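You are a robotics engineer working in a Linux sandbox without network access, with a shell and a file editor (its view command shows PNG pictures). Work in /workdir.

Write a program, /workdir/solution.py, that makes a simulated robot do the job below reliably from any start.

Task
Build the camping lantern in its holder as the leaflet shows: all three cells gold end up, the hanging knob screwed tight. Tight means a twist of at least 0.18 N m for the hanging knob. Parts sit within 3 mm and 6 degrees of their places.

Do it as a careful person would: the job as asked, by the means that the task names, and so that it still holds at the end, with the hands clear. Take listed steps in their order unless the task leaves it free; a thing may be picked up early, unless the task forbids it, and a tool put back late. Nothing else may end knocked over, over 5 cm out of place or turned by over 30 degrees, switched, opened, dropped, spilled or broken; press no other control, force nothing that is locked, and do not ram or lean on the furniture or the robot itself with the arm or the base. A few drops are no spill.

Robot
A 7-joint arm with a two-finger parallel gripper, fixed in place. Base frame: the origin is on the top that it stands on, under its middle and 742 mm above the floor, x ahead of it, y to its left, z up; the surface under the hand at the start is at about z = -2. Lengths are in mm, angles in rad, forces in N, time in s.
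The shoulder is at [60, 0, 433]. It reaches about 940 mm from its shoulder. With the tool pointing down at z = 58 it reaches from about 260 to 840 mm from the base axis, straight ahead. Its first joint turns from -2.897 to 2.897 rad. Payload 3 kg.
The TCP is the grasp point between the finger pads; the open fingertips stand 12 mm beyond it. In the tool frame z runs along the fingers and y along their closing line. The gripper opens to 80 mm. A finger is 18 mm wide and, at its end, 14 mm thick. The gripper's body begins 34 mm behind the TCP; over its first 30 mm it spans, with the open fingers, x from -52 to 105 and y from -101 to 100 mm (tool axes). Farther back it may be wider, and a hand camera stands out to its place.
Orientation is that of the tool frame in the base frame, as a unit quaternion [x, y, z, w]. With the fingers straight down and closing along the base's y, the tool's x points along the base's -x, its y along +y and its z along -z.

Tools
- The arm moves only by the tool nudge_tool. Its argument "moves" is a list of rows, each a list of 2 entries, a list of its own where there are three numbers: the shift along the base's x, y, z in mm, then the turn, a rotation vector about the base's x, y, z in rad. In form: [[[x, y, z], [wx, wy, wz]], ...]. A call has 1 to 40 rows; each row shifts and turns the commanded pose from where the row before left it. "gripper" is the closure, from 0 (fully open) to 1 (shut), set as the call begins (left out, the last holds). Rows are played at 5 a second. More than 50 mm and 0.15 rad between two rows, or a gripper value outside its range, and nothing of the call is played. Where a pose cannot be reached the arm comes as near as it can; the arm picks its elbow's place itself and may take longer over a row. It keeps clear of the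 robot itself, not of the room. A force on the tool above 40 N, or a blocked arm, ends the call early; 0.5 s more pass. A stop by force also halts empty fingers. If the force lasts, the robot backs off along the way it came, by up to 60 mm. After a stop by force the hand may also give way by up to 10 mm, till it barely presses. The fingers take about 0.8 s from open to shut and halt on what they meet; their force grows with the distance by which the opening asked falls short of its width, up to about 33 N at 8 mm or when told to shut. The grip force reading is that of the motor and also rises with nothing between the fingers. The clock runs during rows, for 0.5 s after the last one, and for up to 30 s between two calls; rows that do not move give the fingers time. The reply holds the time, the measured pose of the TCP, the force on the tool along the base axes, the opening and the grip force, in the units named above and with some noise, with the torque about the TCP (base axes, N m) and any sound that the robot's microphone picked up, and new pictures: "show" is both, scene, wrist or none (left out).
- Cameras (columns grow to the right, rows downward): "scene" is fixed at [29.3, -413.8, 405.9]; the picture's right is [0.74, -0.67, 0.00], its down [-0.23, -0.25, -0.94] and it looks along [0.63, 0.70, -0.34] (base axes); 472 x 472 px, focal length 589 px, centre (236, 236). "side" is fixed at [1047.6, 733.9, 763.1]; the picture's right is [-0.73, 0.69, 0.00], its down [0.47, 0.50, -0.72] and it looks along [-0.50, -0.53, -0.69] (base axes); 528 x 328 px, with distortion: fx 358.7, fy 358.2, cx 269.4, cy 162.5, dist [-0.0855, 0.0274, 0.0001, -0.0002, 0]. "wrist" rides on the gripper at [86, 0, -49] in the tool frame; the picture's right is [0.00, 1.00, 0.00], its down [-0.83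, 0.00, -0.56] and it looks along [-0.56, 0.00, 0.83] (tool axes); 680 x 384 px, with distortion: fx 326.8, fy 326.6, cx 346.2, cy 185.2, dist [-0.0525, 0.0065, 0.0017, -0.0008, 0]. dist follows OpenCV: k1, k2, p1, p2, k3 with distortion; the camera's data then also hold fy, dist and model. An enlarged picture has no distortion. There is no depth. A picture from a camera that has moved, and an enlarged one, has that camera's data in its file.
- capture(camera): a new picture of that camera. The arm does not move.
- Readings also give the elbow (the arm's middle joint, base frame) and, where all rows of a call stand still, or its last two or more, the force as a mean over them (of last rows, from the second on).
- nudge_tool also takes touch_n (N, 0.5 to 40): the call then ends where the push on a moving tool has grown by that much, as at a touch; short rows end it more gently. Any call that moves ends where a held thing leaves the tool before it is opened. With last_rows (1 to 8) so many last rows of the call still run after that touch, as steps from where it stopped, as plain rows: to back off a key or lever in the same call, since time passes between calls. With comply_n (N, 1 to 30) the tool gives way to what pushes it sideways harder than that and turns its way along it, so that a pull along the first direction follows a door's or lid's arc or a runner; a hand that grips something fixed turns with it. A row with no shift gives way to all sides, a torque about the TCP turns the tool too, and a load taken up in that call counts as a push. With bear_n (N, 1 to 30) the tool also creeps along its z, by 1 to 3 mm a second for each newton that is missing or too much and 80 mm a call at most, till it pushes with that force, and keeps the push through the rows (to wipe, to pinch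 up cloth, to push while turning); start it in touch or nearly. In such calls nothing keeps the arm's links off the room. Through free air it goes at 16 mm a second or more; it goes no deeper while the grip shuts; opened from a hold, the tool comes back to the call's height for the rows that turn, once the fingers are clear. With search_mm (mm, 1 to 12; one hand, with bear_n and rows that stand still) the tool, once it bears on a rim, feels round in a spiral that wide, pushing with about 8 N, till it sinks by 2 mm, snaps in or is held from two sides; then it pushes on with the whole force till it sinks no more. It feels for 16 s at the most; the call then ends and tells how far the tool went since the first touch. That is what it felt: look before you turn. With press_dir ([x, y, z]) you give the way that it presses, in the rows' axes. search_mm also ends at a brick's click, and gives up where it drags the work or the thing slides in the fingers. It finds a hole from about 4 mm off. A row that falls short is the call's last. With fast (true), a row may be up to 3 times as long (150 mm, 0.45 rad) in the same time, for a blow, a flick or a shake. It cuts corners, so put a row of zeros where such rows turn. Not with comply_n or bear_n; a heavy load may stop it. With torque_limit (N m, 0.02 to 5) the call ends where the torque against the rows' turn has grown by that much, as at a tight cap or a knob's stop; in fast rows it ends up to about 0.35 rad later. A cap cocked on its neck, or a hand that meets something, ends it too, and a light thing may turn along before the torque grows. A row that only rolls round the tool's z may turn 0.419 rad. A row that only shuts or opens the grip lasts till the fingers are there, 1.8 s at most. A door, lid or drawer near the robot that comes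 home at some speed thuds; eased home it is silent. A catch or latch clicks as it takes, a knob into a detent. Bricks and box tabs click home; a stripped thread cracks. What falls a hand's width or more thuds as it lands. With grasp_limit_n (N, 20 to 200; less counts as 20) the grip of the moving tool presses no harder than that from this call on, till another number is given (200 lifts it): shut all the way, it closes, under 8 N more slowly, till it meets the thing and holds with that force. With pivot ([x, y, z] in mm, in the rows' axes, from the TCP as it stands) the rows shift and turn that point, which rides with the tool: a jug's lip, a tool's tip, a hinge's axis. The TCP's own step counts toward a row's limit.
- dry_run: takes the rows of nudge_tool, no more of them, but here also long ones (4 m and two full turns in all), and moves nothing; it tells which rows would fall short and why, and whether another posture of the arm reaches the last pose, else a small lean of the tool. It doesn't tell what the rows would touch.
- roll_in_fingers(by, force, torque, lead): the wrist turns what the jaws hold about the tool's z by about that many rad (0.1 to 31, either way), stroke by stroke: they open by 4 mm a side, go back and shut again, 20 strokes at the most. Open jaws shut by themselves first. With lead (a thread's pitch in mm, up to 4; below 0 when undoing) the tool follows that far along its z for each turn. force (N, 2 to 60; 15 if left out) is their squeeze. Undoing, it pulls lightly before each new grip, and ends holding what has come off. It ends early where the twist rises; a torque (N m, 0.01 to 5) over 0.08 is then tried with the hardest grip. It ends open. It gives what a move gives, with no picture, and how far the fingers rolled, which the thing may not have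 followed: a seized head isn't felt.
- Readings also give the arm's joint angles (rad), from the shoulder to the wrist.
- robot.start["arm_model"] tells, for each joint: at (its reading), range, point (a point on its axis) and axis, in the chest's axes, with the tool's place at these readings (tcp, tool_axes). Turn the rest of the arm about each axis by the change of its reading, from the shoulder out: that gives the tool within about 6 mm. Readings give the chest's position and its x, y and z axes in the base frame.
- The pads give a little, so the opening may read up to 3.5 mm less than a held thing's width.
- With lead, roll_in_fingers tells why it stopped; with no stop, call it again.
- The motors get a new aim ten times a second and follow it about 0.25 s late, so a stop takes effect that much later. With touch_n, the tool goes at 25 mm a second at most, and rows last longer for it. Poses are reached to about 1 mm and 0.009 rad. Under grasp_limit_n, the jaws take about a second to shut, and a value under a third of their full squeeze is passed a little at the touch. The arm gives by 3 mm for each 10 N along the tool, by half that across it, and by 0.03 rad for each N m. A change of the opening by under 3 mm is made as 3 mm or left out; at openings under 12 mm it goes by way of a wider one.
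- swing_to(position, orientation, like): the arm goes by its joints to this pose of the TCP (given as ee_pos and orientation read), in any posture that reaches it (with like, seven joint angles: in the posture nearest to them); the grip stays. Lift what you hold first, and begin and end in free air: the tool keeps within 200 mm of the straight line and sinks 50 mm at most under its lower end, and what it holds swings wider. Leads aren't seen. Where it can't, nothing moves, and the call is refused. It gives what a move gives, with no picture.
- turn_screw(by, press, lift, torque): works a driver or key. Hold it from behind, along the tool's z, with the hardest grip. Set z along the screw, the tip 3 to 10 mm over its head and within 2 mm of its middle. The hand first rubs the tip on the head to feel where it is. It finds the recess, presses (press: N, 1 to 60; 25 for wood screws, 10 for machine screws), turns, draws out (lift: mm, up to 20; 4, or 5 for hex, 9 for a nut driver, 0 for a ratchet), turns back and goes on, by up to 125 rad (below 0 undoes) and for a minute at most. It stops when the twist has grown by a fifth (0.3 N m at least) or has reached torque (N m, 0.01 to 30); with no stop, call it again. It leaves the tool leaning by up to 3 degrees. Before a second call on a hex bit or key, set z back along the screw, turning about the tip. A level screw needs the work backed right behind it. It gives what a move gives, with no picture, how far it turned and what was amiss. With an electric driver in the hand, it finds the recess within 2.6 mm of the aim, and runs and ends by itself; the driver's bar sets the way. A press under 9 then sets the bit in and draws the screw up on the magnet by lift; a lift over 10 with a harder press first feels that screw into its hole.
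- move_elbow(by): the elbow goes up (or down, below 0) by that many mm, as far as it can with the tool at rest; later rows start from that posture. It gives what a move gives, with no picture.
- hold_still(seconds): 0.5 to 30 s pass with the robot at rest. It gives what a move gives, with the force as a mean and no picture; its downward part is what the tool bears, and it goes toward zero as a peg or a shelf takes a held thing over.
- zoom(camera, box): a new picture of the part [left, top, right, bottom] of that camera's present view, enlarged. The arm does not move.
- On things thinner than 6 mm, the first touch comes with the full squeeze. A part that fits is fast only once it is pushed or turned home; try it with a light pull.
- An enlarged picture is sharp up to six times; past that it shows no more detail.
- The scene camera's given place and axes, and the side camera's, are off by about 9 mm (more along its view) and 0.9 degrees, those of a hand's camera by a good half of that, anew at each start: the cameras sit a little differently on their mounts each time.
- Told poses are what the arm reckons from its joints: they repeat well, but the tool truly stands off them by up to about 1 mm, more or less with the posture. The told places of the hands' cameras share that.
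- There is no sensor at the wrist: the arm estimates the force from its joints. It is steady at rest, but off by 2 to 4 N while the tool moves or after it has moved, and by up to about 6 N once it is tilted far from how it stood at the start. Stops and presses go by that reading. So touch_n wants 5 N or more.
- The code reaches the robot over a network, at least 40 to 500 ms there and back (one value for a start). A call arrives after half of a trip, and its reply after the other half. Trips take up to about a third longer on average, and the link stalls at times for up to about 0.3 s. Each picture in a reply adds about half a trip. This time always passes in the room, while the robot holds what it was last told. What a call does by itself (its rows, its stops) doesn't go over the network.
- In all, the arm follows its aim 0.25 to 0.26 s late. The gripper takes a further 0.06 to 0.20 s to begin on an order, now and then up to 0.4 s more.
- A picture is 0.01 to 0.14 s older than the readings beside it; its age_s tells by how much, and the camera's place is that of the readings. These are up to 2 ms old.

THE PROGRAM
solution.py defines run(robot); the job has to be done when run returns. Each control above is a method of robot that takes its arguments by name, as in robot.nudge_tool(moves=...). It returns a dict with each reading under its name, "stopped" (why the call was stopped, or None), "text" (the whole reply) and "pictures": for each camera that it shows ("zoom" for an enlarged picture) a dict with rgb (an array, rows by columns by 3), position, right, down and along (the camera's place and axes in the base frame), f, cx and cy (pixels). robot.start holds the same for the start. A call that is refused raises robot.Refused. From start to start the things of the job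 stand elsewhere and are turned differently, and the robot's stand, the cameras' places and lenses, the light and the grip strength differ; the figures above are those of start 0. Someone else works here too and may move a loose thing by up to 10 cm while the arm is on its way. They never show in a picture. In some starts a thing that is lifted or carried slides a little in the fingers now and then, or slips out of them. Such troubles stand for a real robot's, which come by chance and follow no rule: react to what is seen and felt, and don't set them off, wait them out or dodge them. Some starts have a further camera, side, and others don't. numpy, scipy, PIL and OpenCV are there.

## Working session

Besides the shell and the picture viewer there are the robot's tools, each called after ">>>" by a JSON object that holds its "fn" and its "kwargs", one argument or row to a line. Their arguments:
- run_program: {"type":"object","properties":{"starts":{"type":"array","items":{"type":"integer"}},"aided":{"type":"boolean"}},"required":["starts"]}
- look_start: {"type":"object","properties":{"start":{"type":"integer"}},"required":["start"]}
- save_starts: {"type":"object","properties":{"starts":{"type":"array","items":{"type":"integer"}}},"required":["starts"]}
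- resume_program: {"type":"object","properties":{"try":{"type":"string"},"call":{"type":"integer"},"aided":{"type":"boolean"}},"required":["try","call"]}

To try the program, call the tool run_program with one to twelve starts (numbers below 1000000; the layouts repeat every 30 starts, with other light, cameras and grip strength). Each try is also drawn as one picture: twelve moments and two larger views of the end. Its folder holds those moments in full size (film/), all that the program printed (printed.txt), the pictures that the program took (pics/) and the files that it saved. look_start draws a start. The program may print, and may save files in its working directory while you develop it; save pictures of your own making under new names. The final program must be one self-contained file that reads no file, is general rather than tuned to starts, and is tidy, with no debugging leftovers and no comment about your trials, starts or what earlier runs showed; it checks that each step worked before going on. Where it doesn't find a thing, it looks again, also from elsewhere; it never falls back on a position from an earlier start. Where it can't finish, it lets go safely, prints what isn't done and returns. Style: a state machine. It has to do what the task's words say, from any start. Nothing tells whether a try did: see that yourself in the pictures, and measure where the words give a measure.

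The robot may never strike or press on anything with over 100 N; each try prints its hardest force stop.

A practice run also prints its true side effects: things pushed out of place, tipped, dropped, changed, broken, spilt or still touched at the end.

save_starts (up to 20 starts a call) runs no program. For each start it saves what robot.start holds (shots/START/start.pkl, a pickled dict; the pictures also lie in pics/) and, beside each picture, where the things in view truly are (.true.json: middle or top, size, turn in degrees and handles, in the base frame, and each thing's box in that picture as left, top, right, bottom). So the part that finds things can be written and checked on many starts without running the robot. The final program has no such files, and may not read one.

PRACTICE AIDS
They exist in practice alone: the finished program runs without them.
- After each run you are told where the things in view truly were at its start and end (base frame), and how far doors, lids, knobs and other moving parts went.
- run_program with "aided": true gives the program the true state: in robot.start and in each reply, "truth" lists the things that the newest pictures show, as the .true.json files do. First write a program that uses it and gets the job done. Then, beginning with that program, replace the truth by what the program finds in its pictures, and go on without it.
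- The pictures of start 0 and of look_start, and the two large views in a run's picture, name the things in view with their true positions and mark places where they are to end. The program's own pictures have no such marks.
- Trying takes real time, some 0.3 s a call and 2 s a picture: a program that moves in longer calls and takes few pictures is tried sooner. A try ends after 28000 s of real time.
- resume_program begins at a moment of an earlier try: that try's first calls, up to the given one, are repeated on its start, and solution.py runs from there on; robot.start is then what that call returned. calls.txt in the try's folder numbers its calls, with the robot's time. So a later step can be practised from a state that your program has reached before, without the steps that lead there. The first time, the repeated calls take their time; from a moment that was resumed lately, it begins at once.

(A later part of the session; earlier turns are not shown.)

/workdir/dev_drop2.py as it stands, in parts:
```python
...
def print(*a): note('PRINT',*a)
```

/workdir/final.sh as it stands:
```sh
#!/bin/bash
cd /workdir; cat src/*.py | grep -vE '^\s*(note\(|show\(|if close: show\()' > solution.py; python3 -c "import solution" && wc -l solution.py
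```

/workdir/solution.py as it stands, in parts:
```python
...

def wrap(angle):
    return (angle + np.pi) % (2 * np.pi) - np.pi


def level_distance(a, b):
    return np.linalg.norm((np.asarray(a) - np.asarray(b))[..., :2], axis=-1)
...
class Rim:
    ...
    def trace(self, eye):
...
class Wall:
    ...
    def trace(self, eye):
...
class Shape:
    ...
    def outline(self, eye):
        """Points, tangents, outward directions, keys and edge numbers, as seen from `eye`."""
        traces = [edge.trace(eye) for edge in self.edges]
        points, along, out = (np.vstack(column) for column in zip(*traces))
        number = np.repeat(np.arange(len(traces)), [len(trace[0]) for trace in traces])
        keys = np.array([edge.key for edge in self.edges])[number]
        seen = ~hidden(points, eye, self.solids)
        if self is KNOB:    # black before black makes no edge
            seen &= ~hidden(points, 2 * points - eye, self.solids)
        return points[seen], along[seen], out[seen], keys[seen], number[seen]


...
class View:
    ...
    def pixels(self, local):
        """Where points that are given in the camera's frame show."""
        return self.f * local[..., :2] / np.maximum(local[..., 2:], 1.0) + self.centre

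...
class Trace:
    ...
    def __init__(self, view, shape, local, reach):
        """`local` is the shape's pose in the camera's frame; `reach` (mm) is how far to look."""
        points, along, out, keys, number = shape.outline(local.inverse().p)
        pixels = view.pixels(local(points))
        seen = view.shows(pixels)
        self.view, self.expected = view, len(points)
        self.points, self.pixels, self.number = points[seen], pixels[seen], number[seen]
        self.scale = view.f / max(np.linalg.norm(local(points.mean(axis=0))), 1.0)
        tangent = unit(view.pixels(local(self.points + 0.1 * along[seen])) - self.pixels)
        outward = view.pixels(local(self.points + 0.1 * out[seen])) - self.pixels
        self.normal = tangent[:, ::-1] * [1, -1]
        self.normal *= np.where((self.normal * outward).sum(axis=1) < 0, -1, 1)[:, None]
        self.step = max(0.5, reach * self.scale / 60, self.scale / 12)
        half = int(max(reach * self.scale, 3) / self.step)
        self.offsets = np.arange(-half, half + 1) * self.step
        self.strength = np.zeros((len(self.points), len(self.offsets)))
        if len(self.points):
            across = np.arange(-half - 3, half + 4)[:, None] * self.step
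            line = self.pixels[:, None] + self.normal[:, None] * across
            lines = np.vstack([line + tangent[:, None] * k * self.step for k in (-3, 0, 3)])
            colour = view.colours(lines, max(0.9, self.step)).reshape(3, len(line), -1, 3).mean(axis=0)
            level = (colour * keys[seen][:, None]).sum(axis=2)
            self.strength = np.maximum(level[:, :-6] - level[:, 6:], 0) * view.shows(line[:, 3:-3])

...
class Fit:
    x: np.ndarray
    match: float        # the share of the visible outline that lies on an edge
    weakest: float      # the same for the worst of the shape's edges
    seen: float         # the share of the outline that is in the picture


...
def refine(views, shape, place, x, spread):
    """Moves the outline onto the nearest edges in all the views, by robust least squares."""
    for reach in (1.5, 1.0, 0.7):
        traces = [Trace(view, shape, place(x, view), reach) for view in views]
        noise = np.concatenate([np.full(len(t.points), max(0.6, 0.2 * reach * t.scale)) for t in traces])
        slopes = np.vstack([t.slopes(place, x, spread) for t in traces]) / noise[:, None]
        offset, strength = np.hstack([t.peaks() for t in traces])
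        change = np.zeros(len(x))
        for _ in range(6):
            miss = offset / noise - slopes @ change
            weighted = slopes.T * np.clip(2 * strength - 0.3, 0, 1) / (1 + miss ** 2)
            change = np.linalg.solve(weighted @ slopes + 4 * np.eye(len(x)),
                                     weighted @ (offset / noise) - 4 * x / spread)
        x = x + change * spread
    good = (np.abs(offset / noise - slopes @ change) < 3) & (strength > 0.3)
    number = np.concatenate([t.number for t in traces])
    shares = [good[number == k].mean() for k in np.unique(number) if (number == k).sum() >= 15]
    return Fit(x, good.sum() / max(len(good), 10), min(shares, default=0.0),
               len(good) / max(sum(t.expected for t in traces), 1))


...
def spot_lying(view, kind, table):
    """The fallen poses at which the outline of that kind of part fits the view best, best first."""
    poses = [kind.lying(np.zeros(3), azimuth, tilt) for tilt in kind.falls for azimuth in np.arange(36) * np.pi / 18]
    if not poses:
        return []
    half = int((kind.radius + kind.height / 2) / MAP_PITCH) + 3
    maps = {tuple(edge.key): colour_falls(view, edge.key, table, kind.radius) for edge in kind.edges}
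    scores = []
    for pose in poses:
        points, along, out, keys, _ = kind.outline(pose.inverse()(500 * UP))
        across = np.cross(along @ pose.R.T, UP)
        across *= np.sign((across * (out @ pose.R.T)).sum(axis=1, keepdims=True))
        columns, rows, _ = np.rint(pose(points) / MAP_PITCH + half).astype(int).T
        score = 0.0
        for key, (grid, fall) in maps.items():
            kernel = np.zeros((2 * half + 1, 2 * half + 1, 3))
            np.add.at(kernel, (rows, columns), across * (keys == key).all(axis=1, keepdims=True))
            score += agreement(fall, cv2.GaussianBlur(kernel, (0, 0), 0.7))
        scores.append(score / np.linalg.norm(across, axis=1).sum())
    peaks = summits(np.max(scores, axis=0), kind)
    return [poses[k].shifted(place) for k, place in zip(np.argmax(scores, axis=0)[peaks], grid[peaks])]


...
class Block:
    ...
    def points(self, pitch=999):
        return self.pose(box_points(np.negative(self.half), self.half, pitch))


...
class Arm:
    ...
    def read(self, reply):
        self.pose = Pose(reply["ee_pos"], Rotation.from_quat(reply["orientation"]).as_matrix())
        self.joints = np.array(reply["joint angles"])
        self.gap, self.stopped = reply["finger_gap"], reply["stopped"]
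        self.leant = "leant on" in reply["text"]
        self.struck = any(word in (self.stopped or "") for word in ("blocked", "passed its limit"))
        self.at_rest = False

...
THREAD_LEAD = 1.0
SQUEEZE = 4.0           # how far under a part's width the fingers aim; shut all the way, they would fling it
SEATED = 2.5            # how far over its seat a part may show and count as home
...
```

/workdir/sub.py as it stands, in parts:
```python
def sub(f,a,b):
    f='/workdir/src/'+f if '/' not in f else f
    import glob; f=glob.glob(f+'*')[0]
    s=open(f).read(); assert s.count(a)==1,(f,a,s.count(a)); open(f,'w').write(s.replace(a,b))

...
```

```bash
cd /workdir; cat src/f_room.py src/g_arm.py
```

```text
# ---------------------------------------------------------------- what the hand must keep clear of

LIFT = 110.0        # how far a part goes straight up from the table: enough to pass over the others
FOREARM_RADIUS = 75.0
HOVER = 5.0         # how far over its rest a part is planned for, where the fingertips come as low as it
BACK_OFF = 60.0     # how far a leaning hand draws back from the rod before it turns
OTHER_LEANS = [0, 0.2, -0.2, 0.45, -0.45, -0.7]
REGRIP_COST, CLEARING_COST = 4.0, 6.0


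def box_points(low, high, pitch):
    """Points all over the surface of a box."""
    steps = [np.linspace(a, b, int(np.ceil(abs(b - a) / pitch)) + 1) for a, b in zip(low, high)]
    points = np.stack(np.meshgrid(*steps), axis=-1).reshape(-1, 3)
    return points[(np.isclose(points, low) | np.isclose(points, high)).any(axis=1)]


def finger_pieces(gap, pitch, margin=0.0):
    """The pad, the slanted shank and the root of each finger, as points in the tool frame."""
    pad = box_points([-9 - margin, -margin, -6 - margin], [9 + margin, 14 + margin, 12 + margin], pitch)
    shank = box_points([-10 - margin, 7 - margin, -24], [10 + margin, 15 + margin, -6], pitch)
    shank[:, 1] -= 0.62 * (shank[:, 2] + 6)
    root = box_points([-11 - margin, 17 - margin, -36], [11 + margin, 27 + margin, -24], pitch)
    return [(piece + [0, gap / 2, 0]) * [1, side, 1] for piece in (pad, shank, root) for side in (1, -1)]


def outside(*excess):
    """The signed distance from a body, given by how much points exceed it in each direction."""
    excess = np.stack(excess)
    return np.linalg.norm(np.maximum(excess, 0), axis=0) + np.minimum(excess.max(axis=0), 0)


@dataclass
class Drum:
    pose: Pose
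    radius: float
    low: float
    high: float

    def distance(self, points):
        x, y, z = np.moveaxis(self.pose.inverse()(points), -1, 0)
        return outside(np.hypot(x, y) - self.radius, np.maximum(z - self.high, self.low - z))


@dataclass
class Block:
    pose: Pose
    half: tuple

    def distance(self, points):
        return outside(*np.moveaxis(np.abs(self.pose.inverse()(points)) - self.half, -1, 0))

    def points(self, pitch=999):
        return self.pose(box_points(np.negative(self.half), self.half, pitch))


# The hand with its camera, in the tool frame: as blocks, and as points on them.
HAND_BLOCKS = [Block(Pose([0, 0, -47]), (21, 102, 13)), Block(Pose([0, 0, -92.5]), (31, 104, 32.5)),
               Block(Pose([0, 0, -147.5]), (45, 100, 22.5)), Block(Pose([0, 0, -192.5]), (42, 42, 92.5)),
               Block(Pose([-38.5, 0, -65.5]), (13.5, 19, 20.5)),
               Block(Pose([97, 0, -68], turn([0, -0.6, 0])), (14, 17, 14)),
               Block(Pose([58, 0, -91], turn([0, -0.4, 0])), (33, 6, 6))]
HAND = np.vstack([block.points(pitch) for block, pitch in zip(HAND_BLOCKS, (9, 16, 30, 30, 6, 7, 9))])
SIGHT = np.linspace([35, 0, -20], [80, 0, -45], 8)      # between the fingers and the camera
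ROBOT_PLATE = Block(Pose([-33, 46, 84]), (180, 171, 16))


def robot_bodies(shoulder):
    """The robot's own plate, column and mast."""
    return [ROBOT_PLATE, Drum(Pose(shoulder), 70, -500, 110), Drum(Pose([-166, 169, 0]), 35, -100, 2000)]


def leaflet_bodies(leaflet):
    """The leaning leaflet, with a margin, and the wall behind it, whose place is less sure farther aside."""
    return [Block(leaflet @ Pose([0, 15, 108], turn([-0.494, 0, 0])), (222, 58, 160)),
            Block(leaflet @ Pose([0, 1120, 0]), (420, 1000, 1500)),
            Block(leaflet @ Pose([0, 1200, 0]), (2000, 1000, 1500))]


def distance_to(bodies, points):
    return np.min([body.distance(points) for body in bodies], axis=0)


def forearm_points(kinematics, postures):
    """The middles of balls that enclose the elbow and the forearm, which bulges to one side near the wrist."""
    _, _, joints, axes = kinematics.forward(postures)
    back, aside = np.array([[290, 230, 170, 110, 55, 0, 170, 110, 55, 0], [0, 0, 0, 0, 0, 0, 45, 60, 65, 70]])[..., None]
    elbow = joints[:, 3, None] + np.array([[-55], [55]]) * axes[:, 3, None]
    return np.hstack([elbow, joints[:, 5, None] - back * axes[:, 4, None] + aside * axes[:, 5, None]])


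def opening(width):
    return min(width + 22, FULL_GAP)


def holding(held, place, azimuth):
    """The tool's pose that stands a held part upright at the place, with the fingers toward the azimuth."""
    R = aligning(tool_rotation(0, 0) @ held.axis, UP) @ tool_rotation(0, 0)
    R = turn(azimuth * UP) @ R
    return Pose(place - R @ held.p, R)


def way_out(grip):
    """The direction in which the hand leaves a grip: up, and away from the robot's plate if that is near."""
    local = ROBOT_PLATE.pose.inverse()(grip.p)
    away = (local - np.clip(local, np.negative(ROBOT_PLATE.half), ROBOT_PLATE.half)) * [1, 1, 0]
    away, across = unit(away) * (np.linalg.norm(away) < 120), grip.R[:, 1] * [1, 1, 0]
    return UP + 0.6 * away - 0.3 * (away @ across) * across


@dataclass(eq=False)
class Part:
    kind: Shape
    pose: Pose

    @property
    def middle(self):
        return self.pose(self.kind.height / 2 * UP)

    @property
    def tilt(self):
        return angle_between(self.pose.axis, UP)

    @property
    def fallen(self):
        return self.tilt > 0.4

    def settle(self, pose):
        """Takes on the pose, but without its turn about the axis, and upright if it nearly is."""
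        self.pose = pose
        R = turn(bearing(pose.axis) * UP) @ turn([0, self.tilt, 0])
        self.pose = Pose(pose.p, R) if self.tilt > 0.09 else Pose(pose.p)

    def grips(self):
        """Sets of the tool's poses, each with its dislike and its width; only the first suits the fitting."""
        kind = self.kind
        top = self.pose @ Pose(-20 * UP * (self.fallen and kind is DECK))     # a fallen deck's tip is on the table

        def at_top(leans):
            poses = [top.spun(spin) @ kind.held(lean).inverse() for lean in leans for spin in AZIMUTHS]
            return poses, 2 * np.repeat(np.abs(leans) - abs(leans[0]), len(AZIMUTHS)), kind.width

        def across(heights, azimuths, width):
            leans = np.array([0, 0.35, -0.35, -0.7])
            pads = self.pose(np.outer(heights, UP)) + 3 * UP
            turns = [tool_rotation(bearing(self.pose.axis) + azimuth, lean) for lean in leans for azimuth in azimuths]
            poses = [Pose(pad - PAD_MIDDLE * R[:, 2], R) for R in turns for pad in pads]
            return poses, np.array([3 * angle_between(-pose.axis, self.pose.axis) for pose in poses]), width

        if not self.fallen:
            return [at_top([kind.lean]), at_top(OTHER_LEANS)]
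        if self.tilt > 2.8:
            return Part(kind, Pose(self.pose(kind.height * UP))).grips()
        handle = kind.height * np.array([0.2, 0.5, 0.8]) if len(kind.solids) == 1 else [kind.grip + 4]
        ways = [at_top(self.tilt - np.array([0.87, 0.72])), at_top(np.array([0.7, 0.5, 0.25]) - self.tilt),
                across(handle, AZIMUTHS[::12], kind.width), across([kind.height / 2], AZIMUTHS[6::12], kind.height)]
        return [(poses, dislike, width) for poses, dislike, width in ways if width < FULL_GAP - 8]

    def bodies(self, margin=0.0):
        return [Drum(self.pose, radius + margin, low - margin, high + margin)
                for radius, low, high in self.kind.solids]

    def hulls(self, margin=1.5):
        return [self.pose(hull) for hull in self.kind.hulls(margin)]


@dataclass
class Reach:
    """A pose of the tool, how awkward it is, and the loose parts in its way.

    The hand comes to it from the pose `via`, which it takes on in that `posture`.
    """
    cost: float = np.inf
    pose: Pose = None
    via: Pose = None
    posture: np.ndarray = None
    blockers: list = field(default_factory=list)
    width: float = 0.0      # of what it grips

    @property
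    def effort(self):
        return self.cost + CLEARING_COST * len(self.blockers)

    @property
    def free(self):
        return self.cost < np.inf and not self.blockers


class Bench:
    """What stands where, and how the hand can get at it."""

    def __init__(self, arm):
        self.arm = arm
        self.base = self.leaflet = None
        self.loose, self.fitted = [], []
        self.cleared = []       # places where a part stood in the way

    @property
    def table(self):
        return 0.0 if self.base is None else self.base.p[2]

    def under(self, point):
        return np.array([point[0], point[1], self.table])

    def outward(self, place):
        return bearing(place - self.arm.kinematics.shoulder)

    def missing(self, kind):
        return ORDER.count(kind) > sum(part.kind is kind for part in self.loose + self.fitted)

    def fixtures(self):
        return robot_bodies(self.arm.kinematics.shoulder) + (leaflet_bodies(self.leaflet) if self.leaflet else [])

    def lantern(self, rod=ROD_HEIGHT):
        if self.base is None:
            return []
        return ([Block(self.base, half) for half in HOLDER] + [b for part in self.fitted for b in part.bodies()]
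                + [Drum(self.base, BASE_RADIUS + 2, 0, BASE_HEIGHT - 12), Drum(self.base, ROD_RADIUS, 0, rod)])

    def obstacles(self):
        return self.fixtures() + self.lantern() + [body for part in self.loose for body in part.bodies()]

    def hulls(self, before=None, eye=None):
        """What the known things fill; or only those that may hide a part from the eye."""
        things, hulls = self.loose + self.fitted + [Part(BASE, self.base)], [ROBOT_PLATE.points()]
        if before is None:
            hulls += [Block(self.base, np.add(HOLDER[0], 2)).points()]
            hulls += [self.leaflet(LEAFLET_CORNERS)] if self.leaflet else []
        else:
            near = level_distance(before.pose.p, eye) - 10
            things = [thing for thing in things if level_distance(thing.pose.p, eye) < near]
            hulls *= bool(ROBOT_PLATE.distance(np.linspace(before.pose.p, eye, 100)).min() < before.kind.radius)
        return hulls + [hull for thing in things for hull in thing.hulls()]

    def is_vacant(self, part):
        """Whether there is room for such a part at its place; it may overlap the holder."""
        bodies = [body for body in self.obstacles() if getattr(body, "half", None) not in HOLDER]
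        return distance_to(bodies, self.under(part.middle) + 6 * UP) > 0.6 * part.kind.radius

    def other_rests(self, part):
        """How else a part may rest at its place: the knob in any of its ways, others propped on the holder."""
        kind, place = part.kind, self.under(part.middle)
        tilts = kind.falls if kind is KNOB else (0.17, 0.34) if self.props(part) and not part.fallen else ()
        return [Pose(place), part.pose] + [kind.lying(place, way, tilt) for tilt in tilts for way in AZIMUTHS[::2]]

    def props(self, part):
        """Whether the part reaches over the holder."""
        return distance_to(self.lantern(), self.under(part.middle)) < part.kind.radius

    def rod_room(self, places, turns):
        """How far the hand keeps from the rod in these poses; the rod is thin enough to pass between its points."""
        if self.base is None:
            return np.inf
        rod = self.base(np.outer(np.linspace(BASE_HEIGHT, ROD_HEIGHT - 11, 12), UP))
        return distance_to(HAND_BLOCKS, (rod - np.array(places)[:, None]) @ turns).min(axis=1) - ROD_RADIUS

    def best(self, poses, gap, bodies, vias=None, dislike=0.0, ignored=None):
        """The least awkward of the poses: the least strain, the most room, the least dislike."""
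        kinematics, top = self.arm.kinematics, [Drum(Pose(np.zeros(3)), 5000, -500, self.table)]
        others = [part for part in self.loose if part is not ignored]
        hand = np.vstack([HAND, SIGHT, *finger_pieces(gap, 6)])
        vias = vias or poses
        hands = np.array([pose(hand) for pose in poses])
        if level_distance(poses[0].p, vias[0].p) > 1:
            hands = np.hstack(np.linspace(hands, [via(hand) for via in vias], 4))
        room = np.minimum(distance_to(bodies, hands).min(axis=1),
                          self.rod_room([pose.p for pose in poses], [pose.R for pose in poses]))
        free = np.flatnonzero((room > 3) & (hands[..., 2].min(axis=1) > self.table + 2.5))
        if not len(free):
            return Reach()
        postures, cost = kinematics.postures([poses[k] for k in free])
        index = np.repeat(free, len(cost) // len(free))
        above, strain = kinematics.solve([vias[k] for k in index], postures, easing=10)
        below, _ = kinematics.solve([poses[k] for k in index], above)
        forearms = np.hstack([forearm_points(kinematics, q) for q in (postures, above, below)])
        room, blocked = room[index], np.zeros((len(index), len(others)), bool)
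        for k, part in enumerate(others):
            beside = np.minimum(distance_to(part.bodies(3), hands).min(axis=1)[index],
                                distance_to(part.bodies(), forearms).min(axis=1) - FOREARM_RADIUS)
            blocked[:, k] = beside < 3
            room = np.where(blocked[:, k], room, np.minimum(room, beside))
        links = distance_to(bodies + top, forearms).min(axis=1) - FOREARM_RADIUS
        askew = np.abs([pose.R[2, 1] for pose in poses])
        cost += (dislike + 6 * askew)[index] + 6 * np.exp(-room / 8)
        cost += np.where(links > 0, 4 * np.exp(-np.abs(links) / 15), np.inf)
        cost += 0.3 * strain + 0.3 * ((above - postures) ** 2).sum(axis=1)
        cost += 0.02 * ((above - self.arm.joints) ** 2).sum(axis=1)
        cost += sum(3 * np.exp(-10 * ((above - failed) ** 2).sum(axis=1)) for failed in self.arm.failed)
        k = (cost + CLEARING_COST * blocked.sum(axis=1)).argmin()
        blockers = [others[i] for i in np.flatnonzero(blocked[k])]
        return Reach(cost[k], poses[index[k]], vias[index[k]], above[k], blockers)

    def route(self, goal, load):
        """Postures that lead to the goal posture, no higher than it takes to pass all things; or None."""
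        kinematics, start = self.arm.kinematics, self.arm.joints
        points = np.vstack([HAND[::3], SIGHT, *finger_pieces(self.arm.gap, 10), *load])
        bodies, routes = self.obstacles() + [Drum(Pose(np.zeros(3)), 5000, -500, self.table + 55)], []
        for floor in np.arange(LIFT if self.leaflet else 280, 300, 42):
            first, last = (kinematics.raised(posture, points, self.table + floor) for posture in (start, goal))
            stations = np.linspace(first, last, int(np.abs(last - first).max() / 1.2) + 2)
            stations = [kinematics.raised(posture, points, self.table + floor) for posture in stations] + [goal]
            postures = np.vstack([np.linspace(a, b, 12) for a, b in zip([start] + stations, stations)])
            places, turns, _, _ = kinematics.forward(postures)
            hands = points @ turns.transpose(0, 2, 1) + places[:, None]
            links = distance_to(bodies, forearm_points(kinematics, postures)).min(axis=1) - FOREARM_RADIUS
            room = np.minimum(distance_to(bodies, hands).min(axis=1), np.minimum(links, self.rod_room(places, turns)))
            risk = 20 * np.linalg.norm(np.diff(hands, axis=0), axis=2).mean(axis=1) @ np.exp(-room[1:] / 9)
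            if room.min() > min(room[0], room[-1], 0) - 5:
                routes.append((floor + risk, stations))
            if routes and risk < 42:
                break
        note('  route', [int(r[0]) for r in routes], room.min())
        return min(routes, key=lambda route: route[0])[1] if routes else None

    def go(self, reach, load=()):
        """Takes the hand and its load (points in the tool frame) to where the reach begins, if a way is free."""
        self.arm.withdraw()
        route = self.route(reach.posture, load)
        self.arm.failed.append(reach.posture)
        if route:
            self.arm.travel(route, reach.via)
            self.arm.failed.pop()
        return route is not None

    def plan_grip(self, part, at_once=False):
        """A grip that suits the part's fitting, unless another is much less effort; `at_once`, only a free one."""
        plan, lift, bodies = Reach(), LIFT, self.lantern()
        if level_distance(part.pose.p, self.base.p) < part.kind.radius:     # it is on the rod
            lift, bodies = self.table + ROD_HEIGHT + 25 - part.pose.p[2], self.lantern(rod=ROD_HEIGHT - 8)
        for k, (poses, dislike, width) in enumerate(part.grips()):
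            room = distance_to(part.bodies(), np.array([pose(HAND) for pose in poses])).min(axis=1)
            dislike = dislike + REGRIP_COST * (k > 0) + np.where(room > 3, 0, np.inf)
            if plan.effort > dislike.min():
                vias = [pose.shifted(lift * way_out(pose)) for pose in poses]
                other = self.best(poses, opening(width), bodies + self.fixtures(), vias, dislike, part)
                if other.effort < plan.effort and (other.free or not at_once):
                    plan = replace(other, width=width)
        return plan

    def plan_fit(self, kind, held, seat, neighbours=()):
        """A cell goes in with the fingers toward the rod; all else has the rod between the fingers."""
        azimuths, bodies = AZIMUTHS, self.lantern(rod=ROD_HEIGHT - 8)
        rise, back = ROD_HEIGHT + 25 - kind.seat, 0
        if kind is CELL:
            rise, back = kind.entry + 14 - kind.seat, BACK_OFF
            azimuths = bearing(self.base.p - seat) + np.linspace(-0.8, 0.8, 17)
            bodies = self.lantern() + [b for place in neighbours for b in Part(CELL, Pose(place)).bodies()]
        poses = [holding(held, seat + HOVER * UP * (kind is KNOB), azimuth) for azimuth in azimuths]
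        vias = [pose.shifted(rise * UP) @ Pose(-back * UP) for pose in poses]
        return self.best(poses, kind.width + 8, bodies + self.fixtures(), vias)

    def next_seat(self, kind):
        """Of the free seats, the one that would be the hardest to get at once the others are taken."""
        seats = self.free_seats(kind)
        return max(seats, key=lambda seat: sum(
            min(self.plan_fit(kind, kind.held(kind.lean), seat, others).cost, 20)
            for others in ([], [other for other in seats if other is not seat])))

    def free_seats(self, kind):
        seats = [place + kind.seat * UP for place in (self.base(WELLS) if kind is CELL else [self.base.p])]
        return [seat for seat in seats
                if all(level_distance(seat, part.pose.p) > 10 for part in self.fitted if part.kind is kind)]

    def free_places(self, kind):
        """Roomy places near the holder and well within reach, the best first."""
        places = np.vstack([self.base.p + radius * heading(AZIMUTHS) for radius in (170, 200)])
        reach = level_distance(places, self.arm.kinematics.shoulder)
        room = distance_to(self.obstacles(), places + UP) - kind.radius
        merit = np.minimum(room, 80) - np.abs(reach - 520) / 6
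        merit -= sum(100 * (level_distance(places, place) < 90) for place in self.cleared)
        return [places[k] for k in np.argsort(-merit) if room[k] > 20]

    def plan_rest(self, kind, held):
        """A free place for a held part, where it rests as upright as the grip allows and is easy to take again."""
        places, plan = self.free_places(kind)[:8], Reach()
        for tilt in (0, *kind.falls, np.pi):
            asides = (np.pi / 2, -np.pi / 2, 0) if tilt in kind.falls else [0]
            for aside, place in product(asides, places):
                rest = kind.lying(place, bearing(place - self.base.p) + aside, tilt)
                poses = [rest.shifted(HOVER * UP).spun(spin) @ held.inverse() for spin in AZIMUTHS]
                vias = [pose.shifted(LIFT * UP) for pose in poses]
                reach = self.best(poses, opening(self.arm.gap), self.obstacles(), vias)
                if reach.free and reach.cost < plan.cost:
                    reach.cost += min(self.plan_grip(Part(kind, rest)).effort, 30)
                    plan = min(plan, reach, key=lambda reach: reach.cost)
                if plan.cost < 2 * REGRIP_COST:
                    break
            if plan.free:
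                break
        return plan


# ---------------------------------------------------------------- the arm

class Trouble(Exception):
    """A step did not go as planned. The weight tells how much that counts toward giving up."""

    def __init__(self, text, weight=1):
        super().__init__(text)
        self.weight = weight


def line(start, goal, step, swing=0.13):
    """Evenly spaced poses from just after `start` to `goal`."""
    shift, twist = goal.p - start.p, turn_between(start.R, goal.R)
    count = int(np.ceil(max(np.linalg.norm(shift) / step, np.linalg.norm(twist) / swing, 1)))
    return [Pose(start.p + shift * k / count, turn(twist * k / count) @ start.R) for k in range(1, count + 1)]


def apart(a, b):
    """How far two poses differ; a rad counts as about 100 mm."""
    return np.linalg.norm(a.p - b.p) + 70 * np.linalg.norm(a.R - b.R)


def slid(a, b):
    """The same for a round part, whose turn about its axis does not count."""
    return np.linalg.norm(a.p - b.p) + 50 * angle_between(a.axis, b.axis)


def azimuth_and_lean(R):
    azimuth = np.arctan2(-R[..., 0, 1], R[..., 1, 1])
    return azimuth, np.arctan2((R[..., 2] * heading(azimuth)).sum(axis=-1), -R[..., 2, 2])


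class Arm:
    """The robot's controls in absolute poses, and the hand's camera."""

    def __init__(self, robot):
        self.robot = robot
        self.kinematics = Kinematics(robot.start)
        self.read(robot.start)
        self.aim = self.pose
        self.lens = View(robot.start["pictures"]["wrist"])
        self.told_camera = self.pose.inverse() @ self.lens.told
        self.mount = Pose(np.zeros(3))
        self.trail = []         # the poses that it has passed since it last travelled
        self.failed = []        # postures from which it did not get to its goal

    def read(self, reply):
        self.pose = Pose(reply["ee_pos"], Rotation.from_quat(reply["orientation"]).as_matrix())
        self.joints = np.array(reply["joint angles"])
        self.gap, self.stopped = reply["finger_gap"], reply["stopped"]
        self.leant = "leant on" in reply["text"]
        self.struck = any(word in (self.stopped or "") for word in ("blocked", "passed its limit"))
        self.at_rest = False

    def come_to_rest(self):
        """A picture is older than the camera's told place, so the two agree only once the arm has settled."""
        for _ in range(4):
            if not self.at_rest:
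                before = self.pose
                self.read(self.robot.hold_still(seconds=0.5))
                self.at_rest = self.miss(before) < 1.0

    def follow(self, poses, **options):
        """Plays the poses as rows; False if something stopped the arm before the last."""
        for first in range(0, len(poses), 40):
            path = [self.aim] + poses[first:first + 40]
            rows = [[(b.p - a.p).tolist(), turn_between(a.R, b.R).tolist()] for a, b in zip(path, path[1:])]
            self.read(self.robot.nudge_tool(moves=rows, **options))
            self.aim = path[-1]
            if self.stopped:
                passed = [pose for a, b in zip(path, path[1:]) for pose in [a] + line(a, b, 0.3, 0.01)]
                self.aim = min(passed, key=self.miss)
            if "bear_n" in options or self.miss(self.aim) > 12:
                self.aim = self.pose
            if self.stopped or self.leant or self.miss(path[-1]) > 12:
                return False
        return True

    def miss(self, pose):
        return apart(self.pose, pose)

    def move(self, goal, step=20.0):
        """Goes straight to the goal through free air."""
        self.trail.append(self.aim)
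        if not self.follow(line(self.aim, goal, step)):
            raise Trouble(f"a move ended early ({self.stopped or 'out of reach'})")

    def feel(self, goal, force=6.0, step=3.0):
        """Goes slowly toward the goal; True if it got there without a touch."""
        self.trail.append(self.aim)
        return self.follow(line(self.aim, goal, step), touch_n=force)

    def withdraw(self):
        """Goes back up the way it came down, as far as it can."""
        poses = [self.aim]
        while self.trail:
            pose = self.trail.pop()
            if pose.p[2] > poses[-1].p[2] + 1:
                poses += line(poses[-1], pose, 20)
        if not self.follow(poses[1:]) and self.stopped:
            raise Trouble(f"the way up ended early ({self.stopped})")

    def set_gap(self, gap):
        self.follow([self.aim] * 2, gripper=float(np.clip(1 - gap / FULL_GAP, 0, 1)))

    def roll(self, **options):
        self.read(self.robot.roll_in_fingers(**options))
        self.aim = self.pose

    def travel(self, route, goal):
        """Goes by the joints through the postures of the route, the last of which is at the goal."""
        kinematics = self.kinematics
        if self.joints[3] > kinematics.high[3] + 0.04:     # folded so far, the arm refuses to swing
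            self.follow([self.aim.shifted(20 * heading(bearing(self.aim.p - kinematics.shoulder)))])
        stations = [(posture, kinematics.pose(posture)) for posture, following in zip(route, route[1:])
                    if min(np.abs(posture - other).max() for other in (self.joints, following)) > 0.03]
        for posture, pose in stations + [(route[-1], goal)]:
            before = self.joints, self.pose
            if not self.swing(posture, pose):
                trouble = Trouble(f"a swing ended early ({self.stopped})")
                if self.struck:
                    self.swing(*before)
                    trouble.weight = 4
                raise trouble

    def swing(self, posture, pose, halvings=3):
        """Whether it gets to that posture and pose; it takes shorter swings if the robot refuses a long one."""
        try:
            self.read(self.robot.swing_to(position=pose.p.tolist(), like=posture.tolist(),
                                          orientation=Rotation.from_matrix(pose.R).as_quat().tolist()))
        except self.robot.Refused:
            if not halvings:
                raise
            halfway = (self.joints + posture) / 2
            return (self.swing(halfway, self.kinematics.pose(halfway), halvings - 1)
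                    and self.swing(posture, pose, halvings - 1))
        self.aim = pose if self.miss(pose) < 6 and not self.stopped else self.pose
        return self.aim is pose

    def looking(self, target, azimuth, slant, distance):
        """The tool's pose that aims the camera at the target, slanting toward that azimuth."""
        along = self.told_camera.axis
        R = tool_rotation(azimuth, slant - angle_between(along, UP))
        return Pose(target - R @ self.told_camera(distance * UP), R)

    def picture(self, points=None):
        """The hand camera's view, enlarged to the given points, with the fingers marked unseen."""
        self.come_to_rest()
        size = np.array(self.lens.rgb.shape[1::-1])
        low, high = np.zeros(2), size
        if points is not None:
            pixels = self.lens.pixels((self.pose @ self.told_camera @ self.mount).inverse()(points))
            low = np.clip(pixels.min(axis=0), 0, size - 40)
            high = np.clip(pixels.max(axis=0), low + 40, size)
        reply = self.robot.zoom(camera="wrist", box=[int(v) for v in (*low, *high)])
        view = View(reply["pictures"]["zoom"], self.mount)
        self.pose = view.told @ self.told_camera.inverse()
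        return view.behind([self.pose(piece) for piece in finger_pieces(self.gap, 100, margin=1.0)])
```

```bash
cd /workdir; cat src/h_scout.py; cat dev.py; cat sub.py
```

```text
# ---------------------------------------------------------------- looking for things

# Views of the base that tell the camera's mount: azimuth, slant, distance, and how far aside it aims.
HIGH_VIEWS = [(-np.pi / 2, 0.3, 300, 110), (0, 0.65, 380, 0), (0, 0.2, 270, 0),
              (np.pi / 2, 0.3, 300, -110), (np.pi, 0.55, 360, 0)]
LOW_VIEWS = [(-0.9, 1.0, 290, 0), (0, 1.0, 290, 0), (0.9, 1.0, 290, 0)]
# Where a survey looks, outward and to the left of the holder: near it, and farther off.
NEAR_AIMS = [(0, 0), (270, 0), (-250, 0), (120, 200), (-140, 200), (-140, -200), (120, -200), (400, 0)]
FAR_AIMS = [(0, 130), (0, -130), (-30, 380), (-230, 330), (-30, -380), (-230, -330)]


class Scout:
    """Finds things with the cameras and keeps the bench up to date."""

    def __init__(self, arm, bench):
        self.arm, self.bench = arm, bench
        self.sightings = []     # views of the base, each with the base's pose as it shows there

    def look_at(self, target, distance, azimuths=AZIMUTHS[::3], slants=(0, 0.2, 0.4, 0.6)):
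        """Aims the hand's camera at the target, if it can; the first slant is the best."""
        arm, bench = self.arm, self.bench
        poses = [arm.looking(target, azimuth, slant, distance) for slant in slants for azimuth in azimuths]
        dislike = 4 * np.repeat(np.subtract(slants, slants[0]), len(azimuths)) ** 2
        reach = bench.best(poses, FULL_GAP, bench.obstacles(), dislike=dislike)
        return reach.free and bench.go(reach)

    def sight_base(self, place):
        """Whether the base stands near the place; if so, that is its first sighting."""
        place = spot_base(self.arm.picture()) if self.look_at(place, 430) else None
        if place is None:
            return False
        view = self.arm.picture(place + BASE_HEIGHT * UP + 80 * heading(AZIMUTHS))
        base, fit = best_fit(view, BASE, [Pose(place)], [16, 16, 20, 0, 0, 0])
        show(view, BASE, base, fit, Pose(place))
        if fit.match > 0.6:
            self.sightings = [(view, base)]
            self.arm.kinematics.confine(self.bench.outward(base.p))
        return fit.match > 0.6

    def calibrate(self, outlooks):
        """Measures the base and the camera's mount, from these further views and the earlier ones."""
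        arm, (first, base) = self.arm, self.sightings[0]
        top, outward = base.p + BASE_HEIGHT * UP, self.bench.outward(base.p)
        for azimuth, slant, distance, aside in outlooks:
            target = top + aside * heading(outward + azimuth + np.pi / 2)
            if self.look_at(target, distance, outward + azimuth + np.array([0, -0.2, 0.2]), [slant]):
                view = arm.picture(top + 62 * heading(AZIMUTHS))
                seen, fit = fit_pose(view, BASE, base, [16, 16, 16, 0, 0, 0.13])
                note('  calview', fit.match, seen.p)
                if fit.match > 0.5:
                    self.sightings.append((view, seen))
        mount, base, fit = calibrate(*zip(*self.sightings))
        note('CAL', fit.x[:3], fit.x[3:6] * 1000, base.p, fit.match)
        if len(self.sightings) < 4 or fit.match < 0.7:
            raise Trouble("the views of the base do not agree")
        first = copy(first)
        arm.mount, first.pose = mount, first.told @ mount
        self.bench.base = square_with_holder(first, base)

    def close_up(self, part, margin=12):
        view = self.arm.picture(np.vstack(part.hulls(margin)))
        return view.behind(self.bench.hulls(part, view.pose.p))

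    def confirm(self, part, view=None, new=False):
        """Whether the part shows about where it is thought to be; if so, its pose is made exact.

        Without a view, it takes a close-up, which also tells whether the part rests in another way.
        """
        kind, close = part.kind, view is None
        view = self.close_up(part) if close else view.behind(self.bench.hulls(part, view.pose.p))
        pose, fit = best_fit(view, kind, [part.pose], [5, 5, 1, 0, 0, 0.14 * part.fallen])
        pose = pose.shifted((part.pose.p - pose.p) * UP)
        if close and 0.25 < fit.match < (0.85 if kind is KNOB else 0.6):
            other, other_fit = best_fit(view, kind, self.bench.other_rests(part), [6, 6, 2, 0.1, 0.1, 0.27])
            note('  other rests %.2f -> %.2f tilt %.2f' % (fit.match, other_fit.match, angle_between(other.axis, UP)))
            if other_fit.match > max(fit.match + 0.05, 0.7):
                pose, fit = other, other_fit
        if close: show(view, kind, pose, fit, part.pose)
        if fit.match < (0.5 if new and not close else 0.6) or fit.seen < 0.5:
            return False
        part.settle(pose)
        if not part.fallen and not self.bench.props(part):
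            part.pose = Pose(self.bench.under(part.middle))
        return not new or part.fallen or face_level(view, kind, pose) > 0

    def scan(self, view, spot):
        """Checks the loose parts in the present view, and looks in it for the missing ones."""
        bench = self.bench
        for part in list(bench.loose):
            outline = view.project(np.vstack(part.hulls()))
            visible = view.behind(bench.hulls(part, view.pose.p)).shows(outline).mean() > 0.9
            if visible and not self.confirm(part, view) and not self.confirm(part):
                note('GONE', part.kind.name, part.pose.p)
                bench.loose.remove(part)
        for spotter in spot:
            for kind in filter(bench.missing, dict.fromkeys(ORDER)):
                parts = [Part(kind, pose) for pose in spotter(view.behind(bench.hulls()), kind, bench.table)]
                for part in list(filter(bench.is_vacant, parts))[:8]:
                    if bench.missing(kind) and self.confirm(part, view, True) and self.confirm(part, None, True):
                        note('FOUND', kind.name, part.pose.p, part.tilt)
                        bench.loose.append(part)

    def around(self, aims):
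        base = self.bench.base.p
        return [Pose(base, turn(self.bench.outward(base) * UP))([*aim, 0]) for aim in aims]

    def survey_views(self, places):
        """Wide views of these places on the table, each taken when it is asked for."""
        azimuths = self.bench.outward(self.bench.base.p) + AZIMUTHS[::12]
        for place in places:
            if self.look_at(place, 490, azimuths, (0, 0.15, -0.15, 0.3, -0.3, 0.5, -0.5)):
                yield self.arm.picture()

    def held_pose(self, kind, held):
        """A held part's pose in the tool frame, as the camera sees it now; None if it does not show."""
        view = self.arm.picture(np.vstack(Part(kind, self.arm.pose @ held).hulls(14)))
        tool = self.arm.pose
        pose, fit = best_fit(view, kind, [tool @ held], [1.5, 1.5, 1, 0, 0, 0], tool)
        note('  hold steady %.2f' % fit.match)
        for slide, swings in ((6, [0]), (10, [0, -0.25, 0.25, -0.5, 0.5])):
            if fit.match < (0.92 if slide == 6 else 0.7):
                starts = [tool @ Pose(np.zeros(3), turn([0, swing, 0])) @ held for swing in swings]
                other, other_fit = best_fit(view, kind, starts, [slide, 2, slide, 0.03, 0.14, 0], tool)
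                note('  hold slid %.2f' % other_fit.match)
                if other_fit.match > max(fit.match + 0.08, 0.75):
                    pose, fit = other, other_fit
        show(view, kind, pose, fit, tool @ held)
        return tool.inverse() @ pose if fit.match > 0.5 and fit.seen > 0.3 else None

    def height_over(self, kind, seat):
        """How far over its seat a part that was let go sits; None if it does not show there."""
        shape = CELL_HEAD if kind is CELL else kind
        for again in (False, True):
            if again:
                self.look_at(seat + kind.height * UP, 240, slants=(0.6, 0.5, 0.4))
            view = self.close_up(Part(kind, Pose(seat)))
            pose, fit = best_fit(view, shape, [Pose(seat + 3 * UP)], [1.5, 1.5, 8, 0, 0, 0])
            show(view, kind, pose, fit, Pose(seat))
            if fit.match > 0.4 and fit.seen > 0.4:
                return pose.p[2] - seat[2]
        return None




# ================= dev
import pickle,time,builtins,traceback
np.set_printoptions(suppress=True,precision=2,linewidth=200,legacy='1.25')
CAP=800; LOG=None; SHOWN=[]; STATE={'n':0,'truth':{}}
def note(*a): builtins.print(*[round(x,2) if isinstance(x,float) else x for x in a],file=LOG,flush=True)
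def pack(v): return dict(rgb=v.rgb.astype(np.uint8),f=v.f,cx=v.centre[0]+.5,cy=v.centre[1]+.5,position=v.pose.p,right=v.pose.R[:,0],down=v.pose.R[:,1],along=v.pose.R[:,2],clear=v.clear)
def show(v,shape,pose,fit,prior):
    im=v.rgb[:,:,::-1].astype(np.uint8).copy()
    P=shape.outline((pose.inverse()@v.pose).p)[0]; uv=v.project(pose(P))
    for u in uv[v.shows(uv)]: cv2.circle(im,tuple(np.round(u*16).astype(int).tolist()),14,(0,0,255),-1,cv2.LINE_AA,4)
    cv2.imwrite('m%03d.jpg'%STATE['n'],im)
    T=STATE['job'].arm.pose
    SHOWN.append(dict(n=STATE['n'],view=pack(v),name=shape.name,pose=(pose.p,pose.R),prior=(prior.p,prior.R),tool=(T.p,T.R),truth=STATE.get('last')))
    F=turn(UP*azimuth_and_lean(T.R)[0])
    note('  see',STATE['n'],shape.name,pose.p,'d(fwd,left,up)',(pose.p-prior.p)@F,'tilt',np.degrees(pose.axis@F)[:2],'m%.2f w%.2f s%.2f'%(fit.match,fit.weakest,fit.seen))
class Spy:
    def __init__(s,r): s._r=r; s.start=r.start; s.Refused=r.Refused
    def __getattr__(s,name):
        def call(**k):
            STATE['n']+=1
            if STATE['n']>CAP: raise RuntimeError('dev cap')
            try: r=getattr(s._r,name)(**k)
            except s.Refused as e: note('   #%d'%STATE['n'],name,'REFUSED',e,STATE['job'].arm.joints,np.array(k.get('like',[]))); raise
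            if r.get('truth'):
                T=r['truth']; T=T['things'] if isinstance(T,dict) else T; STATE['last']=T
            if 'ee_pos' in r:
                o={a:b for a,b in k.items() if a not in('moves','position','orientation','like')}
                std=('time','ee_pos','orientation','ft_force','torque','finger_gap','grasp_force','joint angles','elbow','chest','truth','pictures','joints allow','mean force')
                extra=[l for l in r['text'].split('\n') if l and not l.startswith(std)]
                note('   #%d'%STATE['n'],name[:5],len(k.get('moves',[])),o or '','t%.0f'%r['time'],np.array(r['ee_pos']),'F',np.array(r['ft_force']),'g',r['finger_gap'],'dq%.2f'%np.abs(np.array(r['joint angles'])-k['like']).max() if 'like' in k else '',' | '.join(extra).replace('the force on the tool changed by as much as was asked','touch').split('; the commanded')[0][:500])
            return r
        return call
def run(robot):
    global LOG
    LOG=open('log.txt','w'); job=STATE['job']=Job(Spy(robot))
    try: job.run()
    except Exception: note(traceback.format_exc()); builtins.print(traceback.format_exc()[-600:])
    pickle.dump(dict(shown=SHOWN,base=job.bench.base and (job.bench.base.p,job.bench.base.R),mount=(job.arm.mount.p,job.arm.mount.R)),open('data.pkl','wb'))
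def sub(f,a,b):
    f='/workdir/src/'+f if '/' not in f else f
    import glob; f=glob.glob(f+'*')[0]
    s=open(f).read(); assert s.count(a)==1,(f,a,s.count(a)); open(f,'w').write(s.replace(a,b))

def cut(f,a,b,new):
    import glob; f=glob.glob('/workdir/src/'+f+'*')[0]; s=open(f).read(); i=s.index(a); j=s.index(b,i) if b else len(s); open(f,'w').write(s[:i]+new+s[j:])
```

```bash
cd /workdir; cp -r src /tmp/src_v6; cat > e3.py <<'EOF'
from sub import *
sub('c_','''"""Points, tangents, outward directions, keys and edge numbers, as seen from `eye`."""''','''"""Points, tangents, outward directions and colour keys, as seen from `eye`."""''')
sub('c_','''        number = np.repeat(np.arange(len(traces)), [len(trace[0]) for trace in traces])
        keys = np.array([edge.key for edge in self.edges])[number]
''','''        keys = np.repeat([edge.key for edge in self.edges], [len(trace[0]) for trace in traces], axis=0)
''')
sub('c_','keys[seen], number[seen]','keys[seen]')
sub('d_','points, along, out, keys, number = shape','points, along, out, keys = shape')
sub('d_','self.points, self.pixels, self.number = points[seen], pixels[seen], number[seen]','self.points, self.pixels = points[seen], pixels[seen]')
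sub('d_','''    weakest: float      # the same for the worst of the shape's edges
''','')
sub('d_','''    number = np.concatenate([t.number for t in traces])
    shares = [good[number == k].mean() for k in np.unique(number) if (number == k).sum() >= 15]
    return Fit(x, good.sum() / max(len(good), 10), min(shares, default=0.0),
               len(good) / max(sum(t.expected for t in traces), 1))
''','''    return Fit(x, good.sum() / max(len(good), 10), len(good) / max(sum(t.expected for t in traces), 1))
''')
sub('e_','points, along, out, keys, _ = kind','points, along, out, keys = kind')
sub('/workdir/dev.py',"'m%.2f w%.2f s%.2f'%(fit.match,fit.weakest,fit.seen)","'m%.2f s%.2f'%(fit.match,fit.seen)")
sub('f_','''    back, aside = np.array([[290, 230, 170, 110, 55, 0, 170, 110, 55, 0], [0, 0, 0, 0, 0, 0, 45, 60, 65, 70]])[..., None]
''','''    back = np.array([290, 230, 170, 110, 55, 0, 170, 110, 55, 0])[:, None]
    aside = np.array([0, 0, 0, 0, 0, 0, 45, 60, 65, 70])[:, None]
''')
sub('i_',"# how far under a part's width the fingers aim; shut all the way, they would fling it","# how far under a part's width the fingers aim")
EOF
python3 e3.py; ./final.sh; awk 'length>120{print FILENAME": "FNR": "length}' solution.py; grep -nE "note\(|show\(|pickle|open\(|truth|imwrite|start [0-9]|TODO" solution.py
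python3 - <<'EOF'
import ast,re,collections
s=open('/workdir/solution.py').read(); t=ast.parse(s)
words=collections.Counter()
for n in ast.walk(t):
    if isinstance(n,ast.Name) and isinstance(n.ctx,ast.Load): words[n.id]+=1
    if isinstance(n,ast.Attribute) and isinstance(n.ctx,ast.Load): words[n.attr]+=1
defs=set()
for n in ast.walk(t):
    if isinstance(n,(ast.FunctionDef,ast.ClassDef)): defs.add(n.name)
    if isinstance(n,ast.Name) and isinstance(n.ctx,ast.Store): defs.add(n.id)
    if isinstance(n,ast.Attribute) and isinstance(n.ctx,ast.Store): defs.add(n.attr)
    if isinstance(n,ast.alias): defs.add(n.asname or n.name)
print('unused',[d for d in defs if not words[d]])
# per-function unused locals / args
for f in ast.walk(t):
    if isinstance(f,ast.FunctionDef):
        loads={n.id for n in ast.walk(f) if isinstance(n,ast.Name) and isinstance(n.ctx,ast.Load)}
        st={n.id for n in ast.walk(f) if isinstance(n,ast.Name) and isinstance(n.ctx,ast.Store)}|{a.arg for a in f.args.args}
        u=st-loads-{'_','self'}
        if u: print(f.name,u)
# blank lines
L=s.split('\n')
for i,l in enumerate(L):
    if re.match(r'(def |class |@|# -----)',l) and not L[i-1].startswith(('@','#')):
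        if not(L[i-1]=='' and L[i-2]=='' and L[i-3]!='') and not L[i-2].startswith('# ---'): print('blank',i+1,l)
    if l!=l.rstrip(): print('trail',i+1)
print(repr(s[-40:]))
EOF
```

```text
1698 solution.py
unused ['__matmul__', '_', 'wrap', '__call__', '__post_init__']
shows {'over'}
'\n\n\ndef run(robot):\n    Job(robot).run()\n'
```

```bash
cd /workdir; python3 - <<'EOF'
from sub import *
sub('a_','''def wrap(angle):
    return (angle + np.pi) % (2 * np.pi) - np.pi


''','')
EOF
./final.sh; grep -n "wrap" solution.py; cp solution.py /tmp/final_v1.py; md5sum solution.py
```

```text
1694 solution.py
9d51909cd39835d25fde34abaf38de1e  solution.py
```

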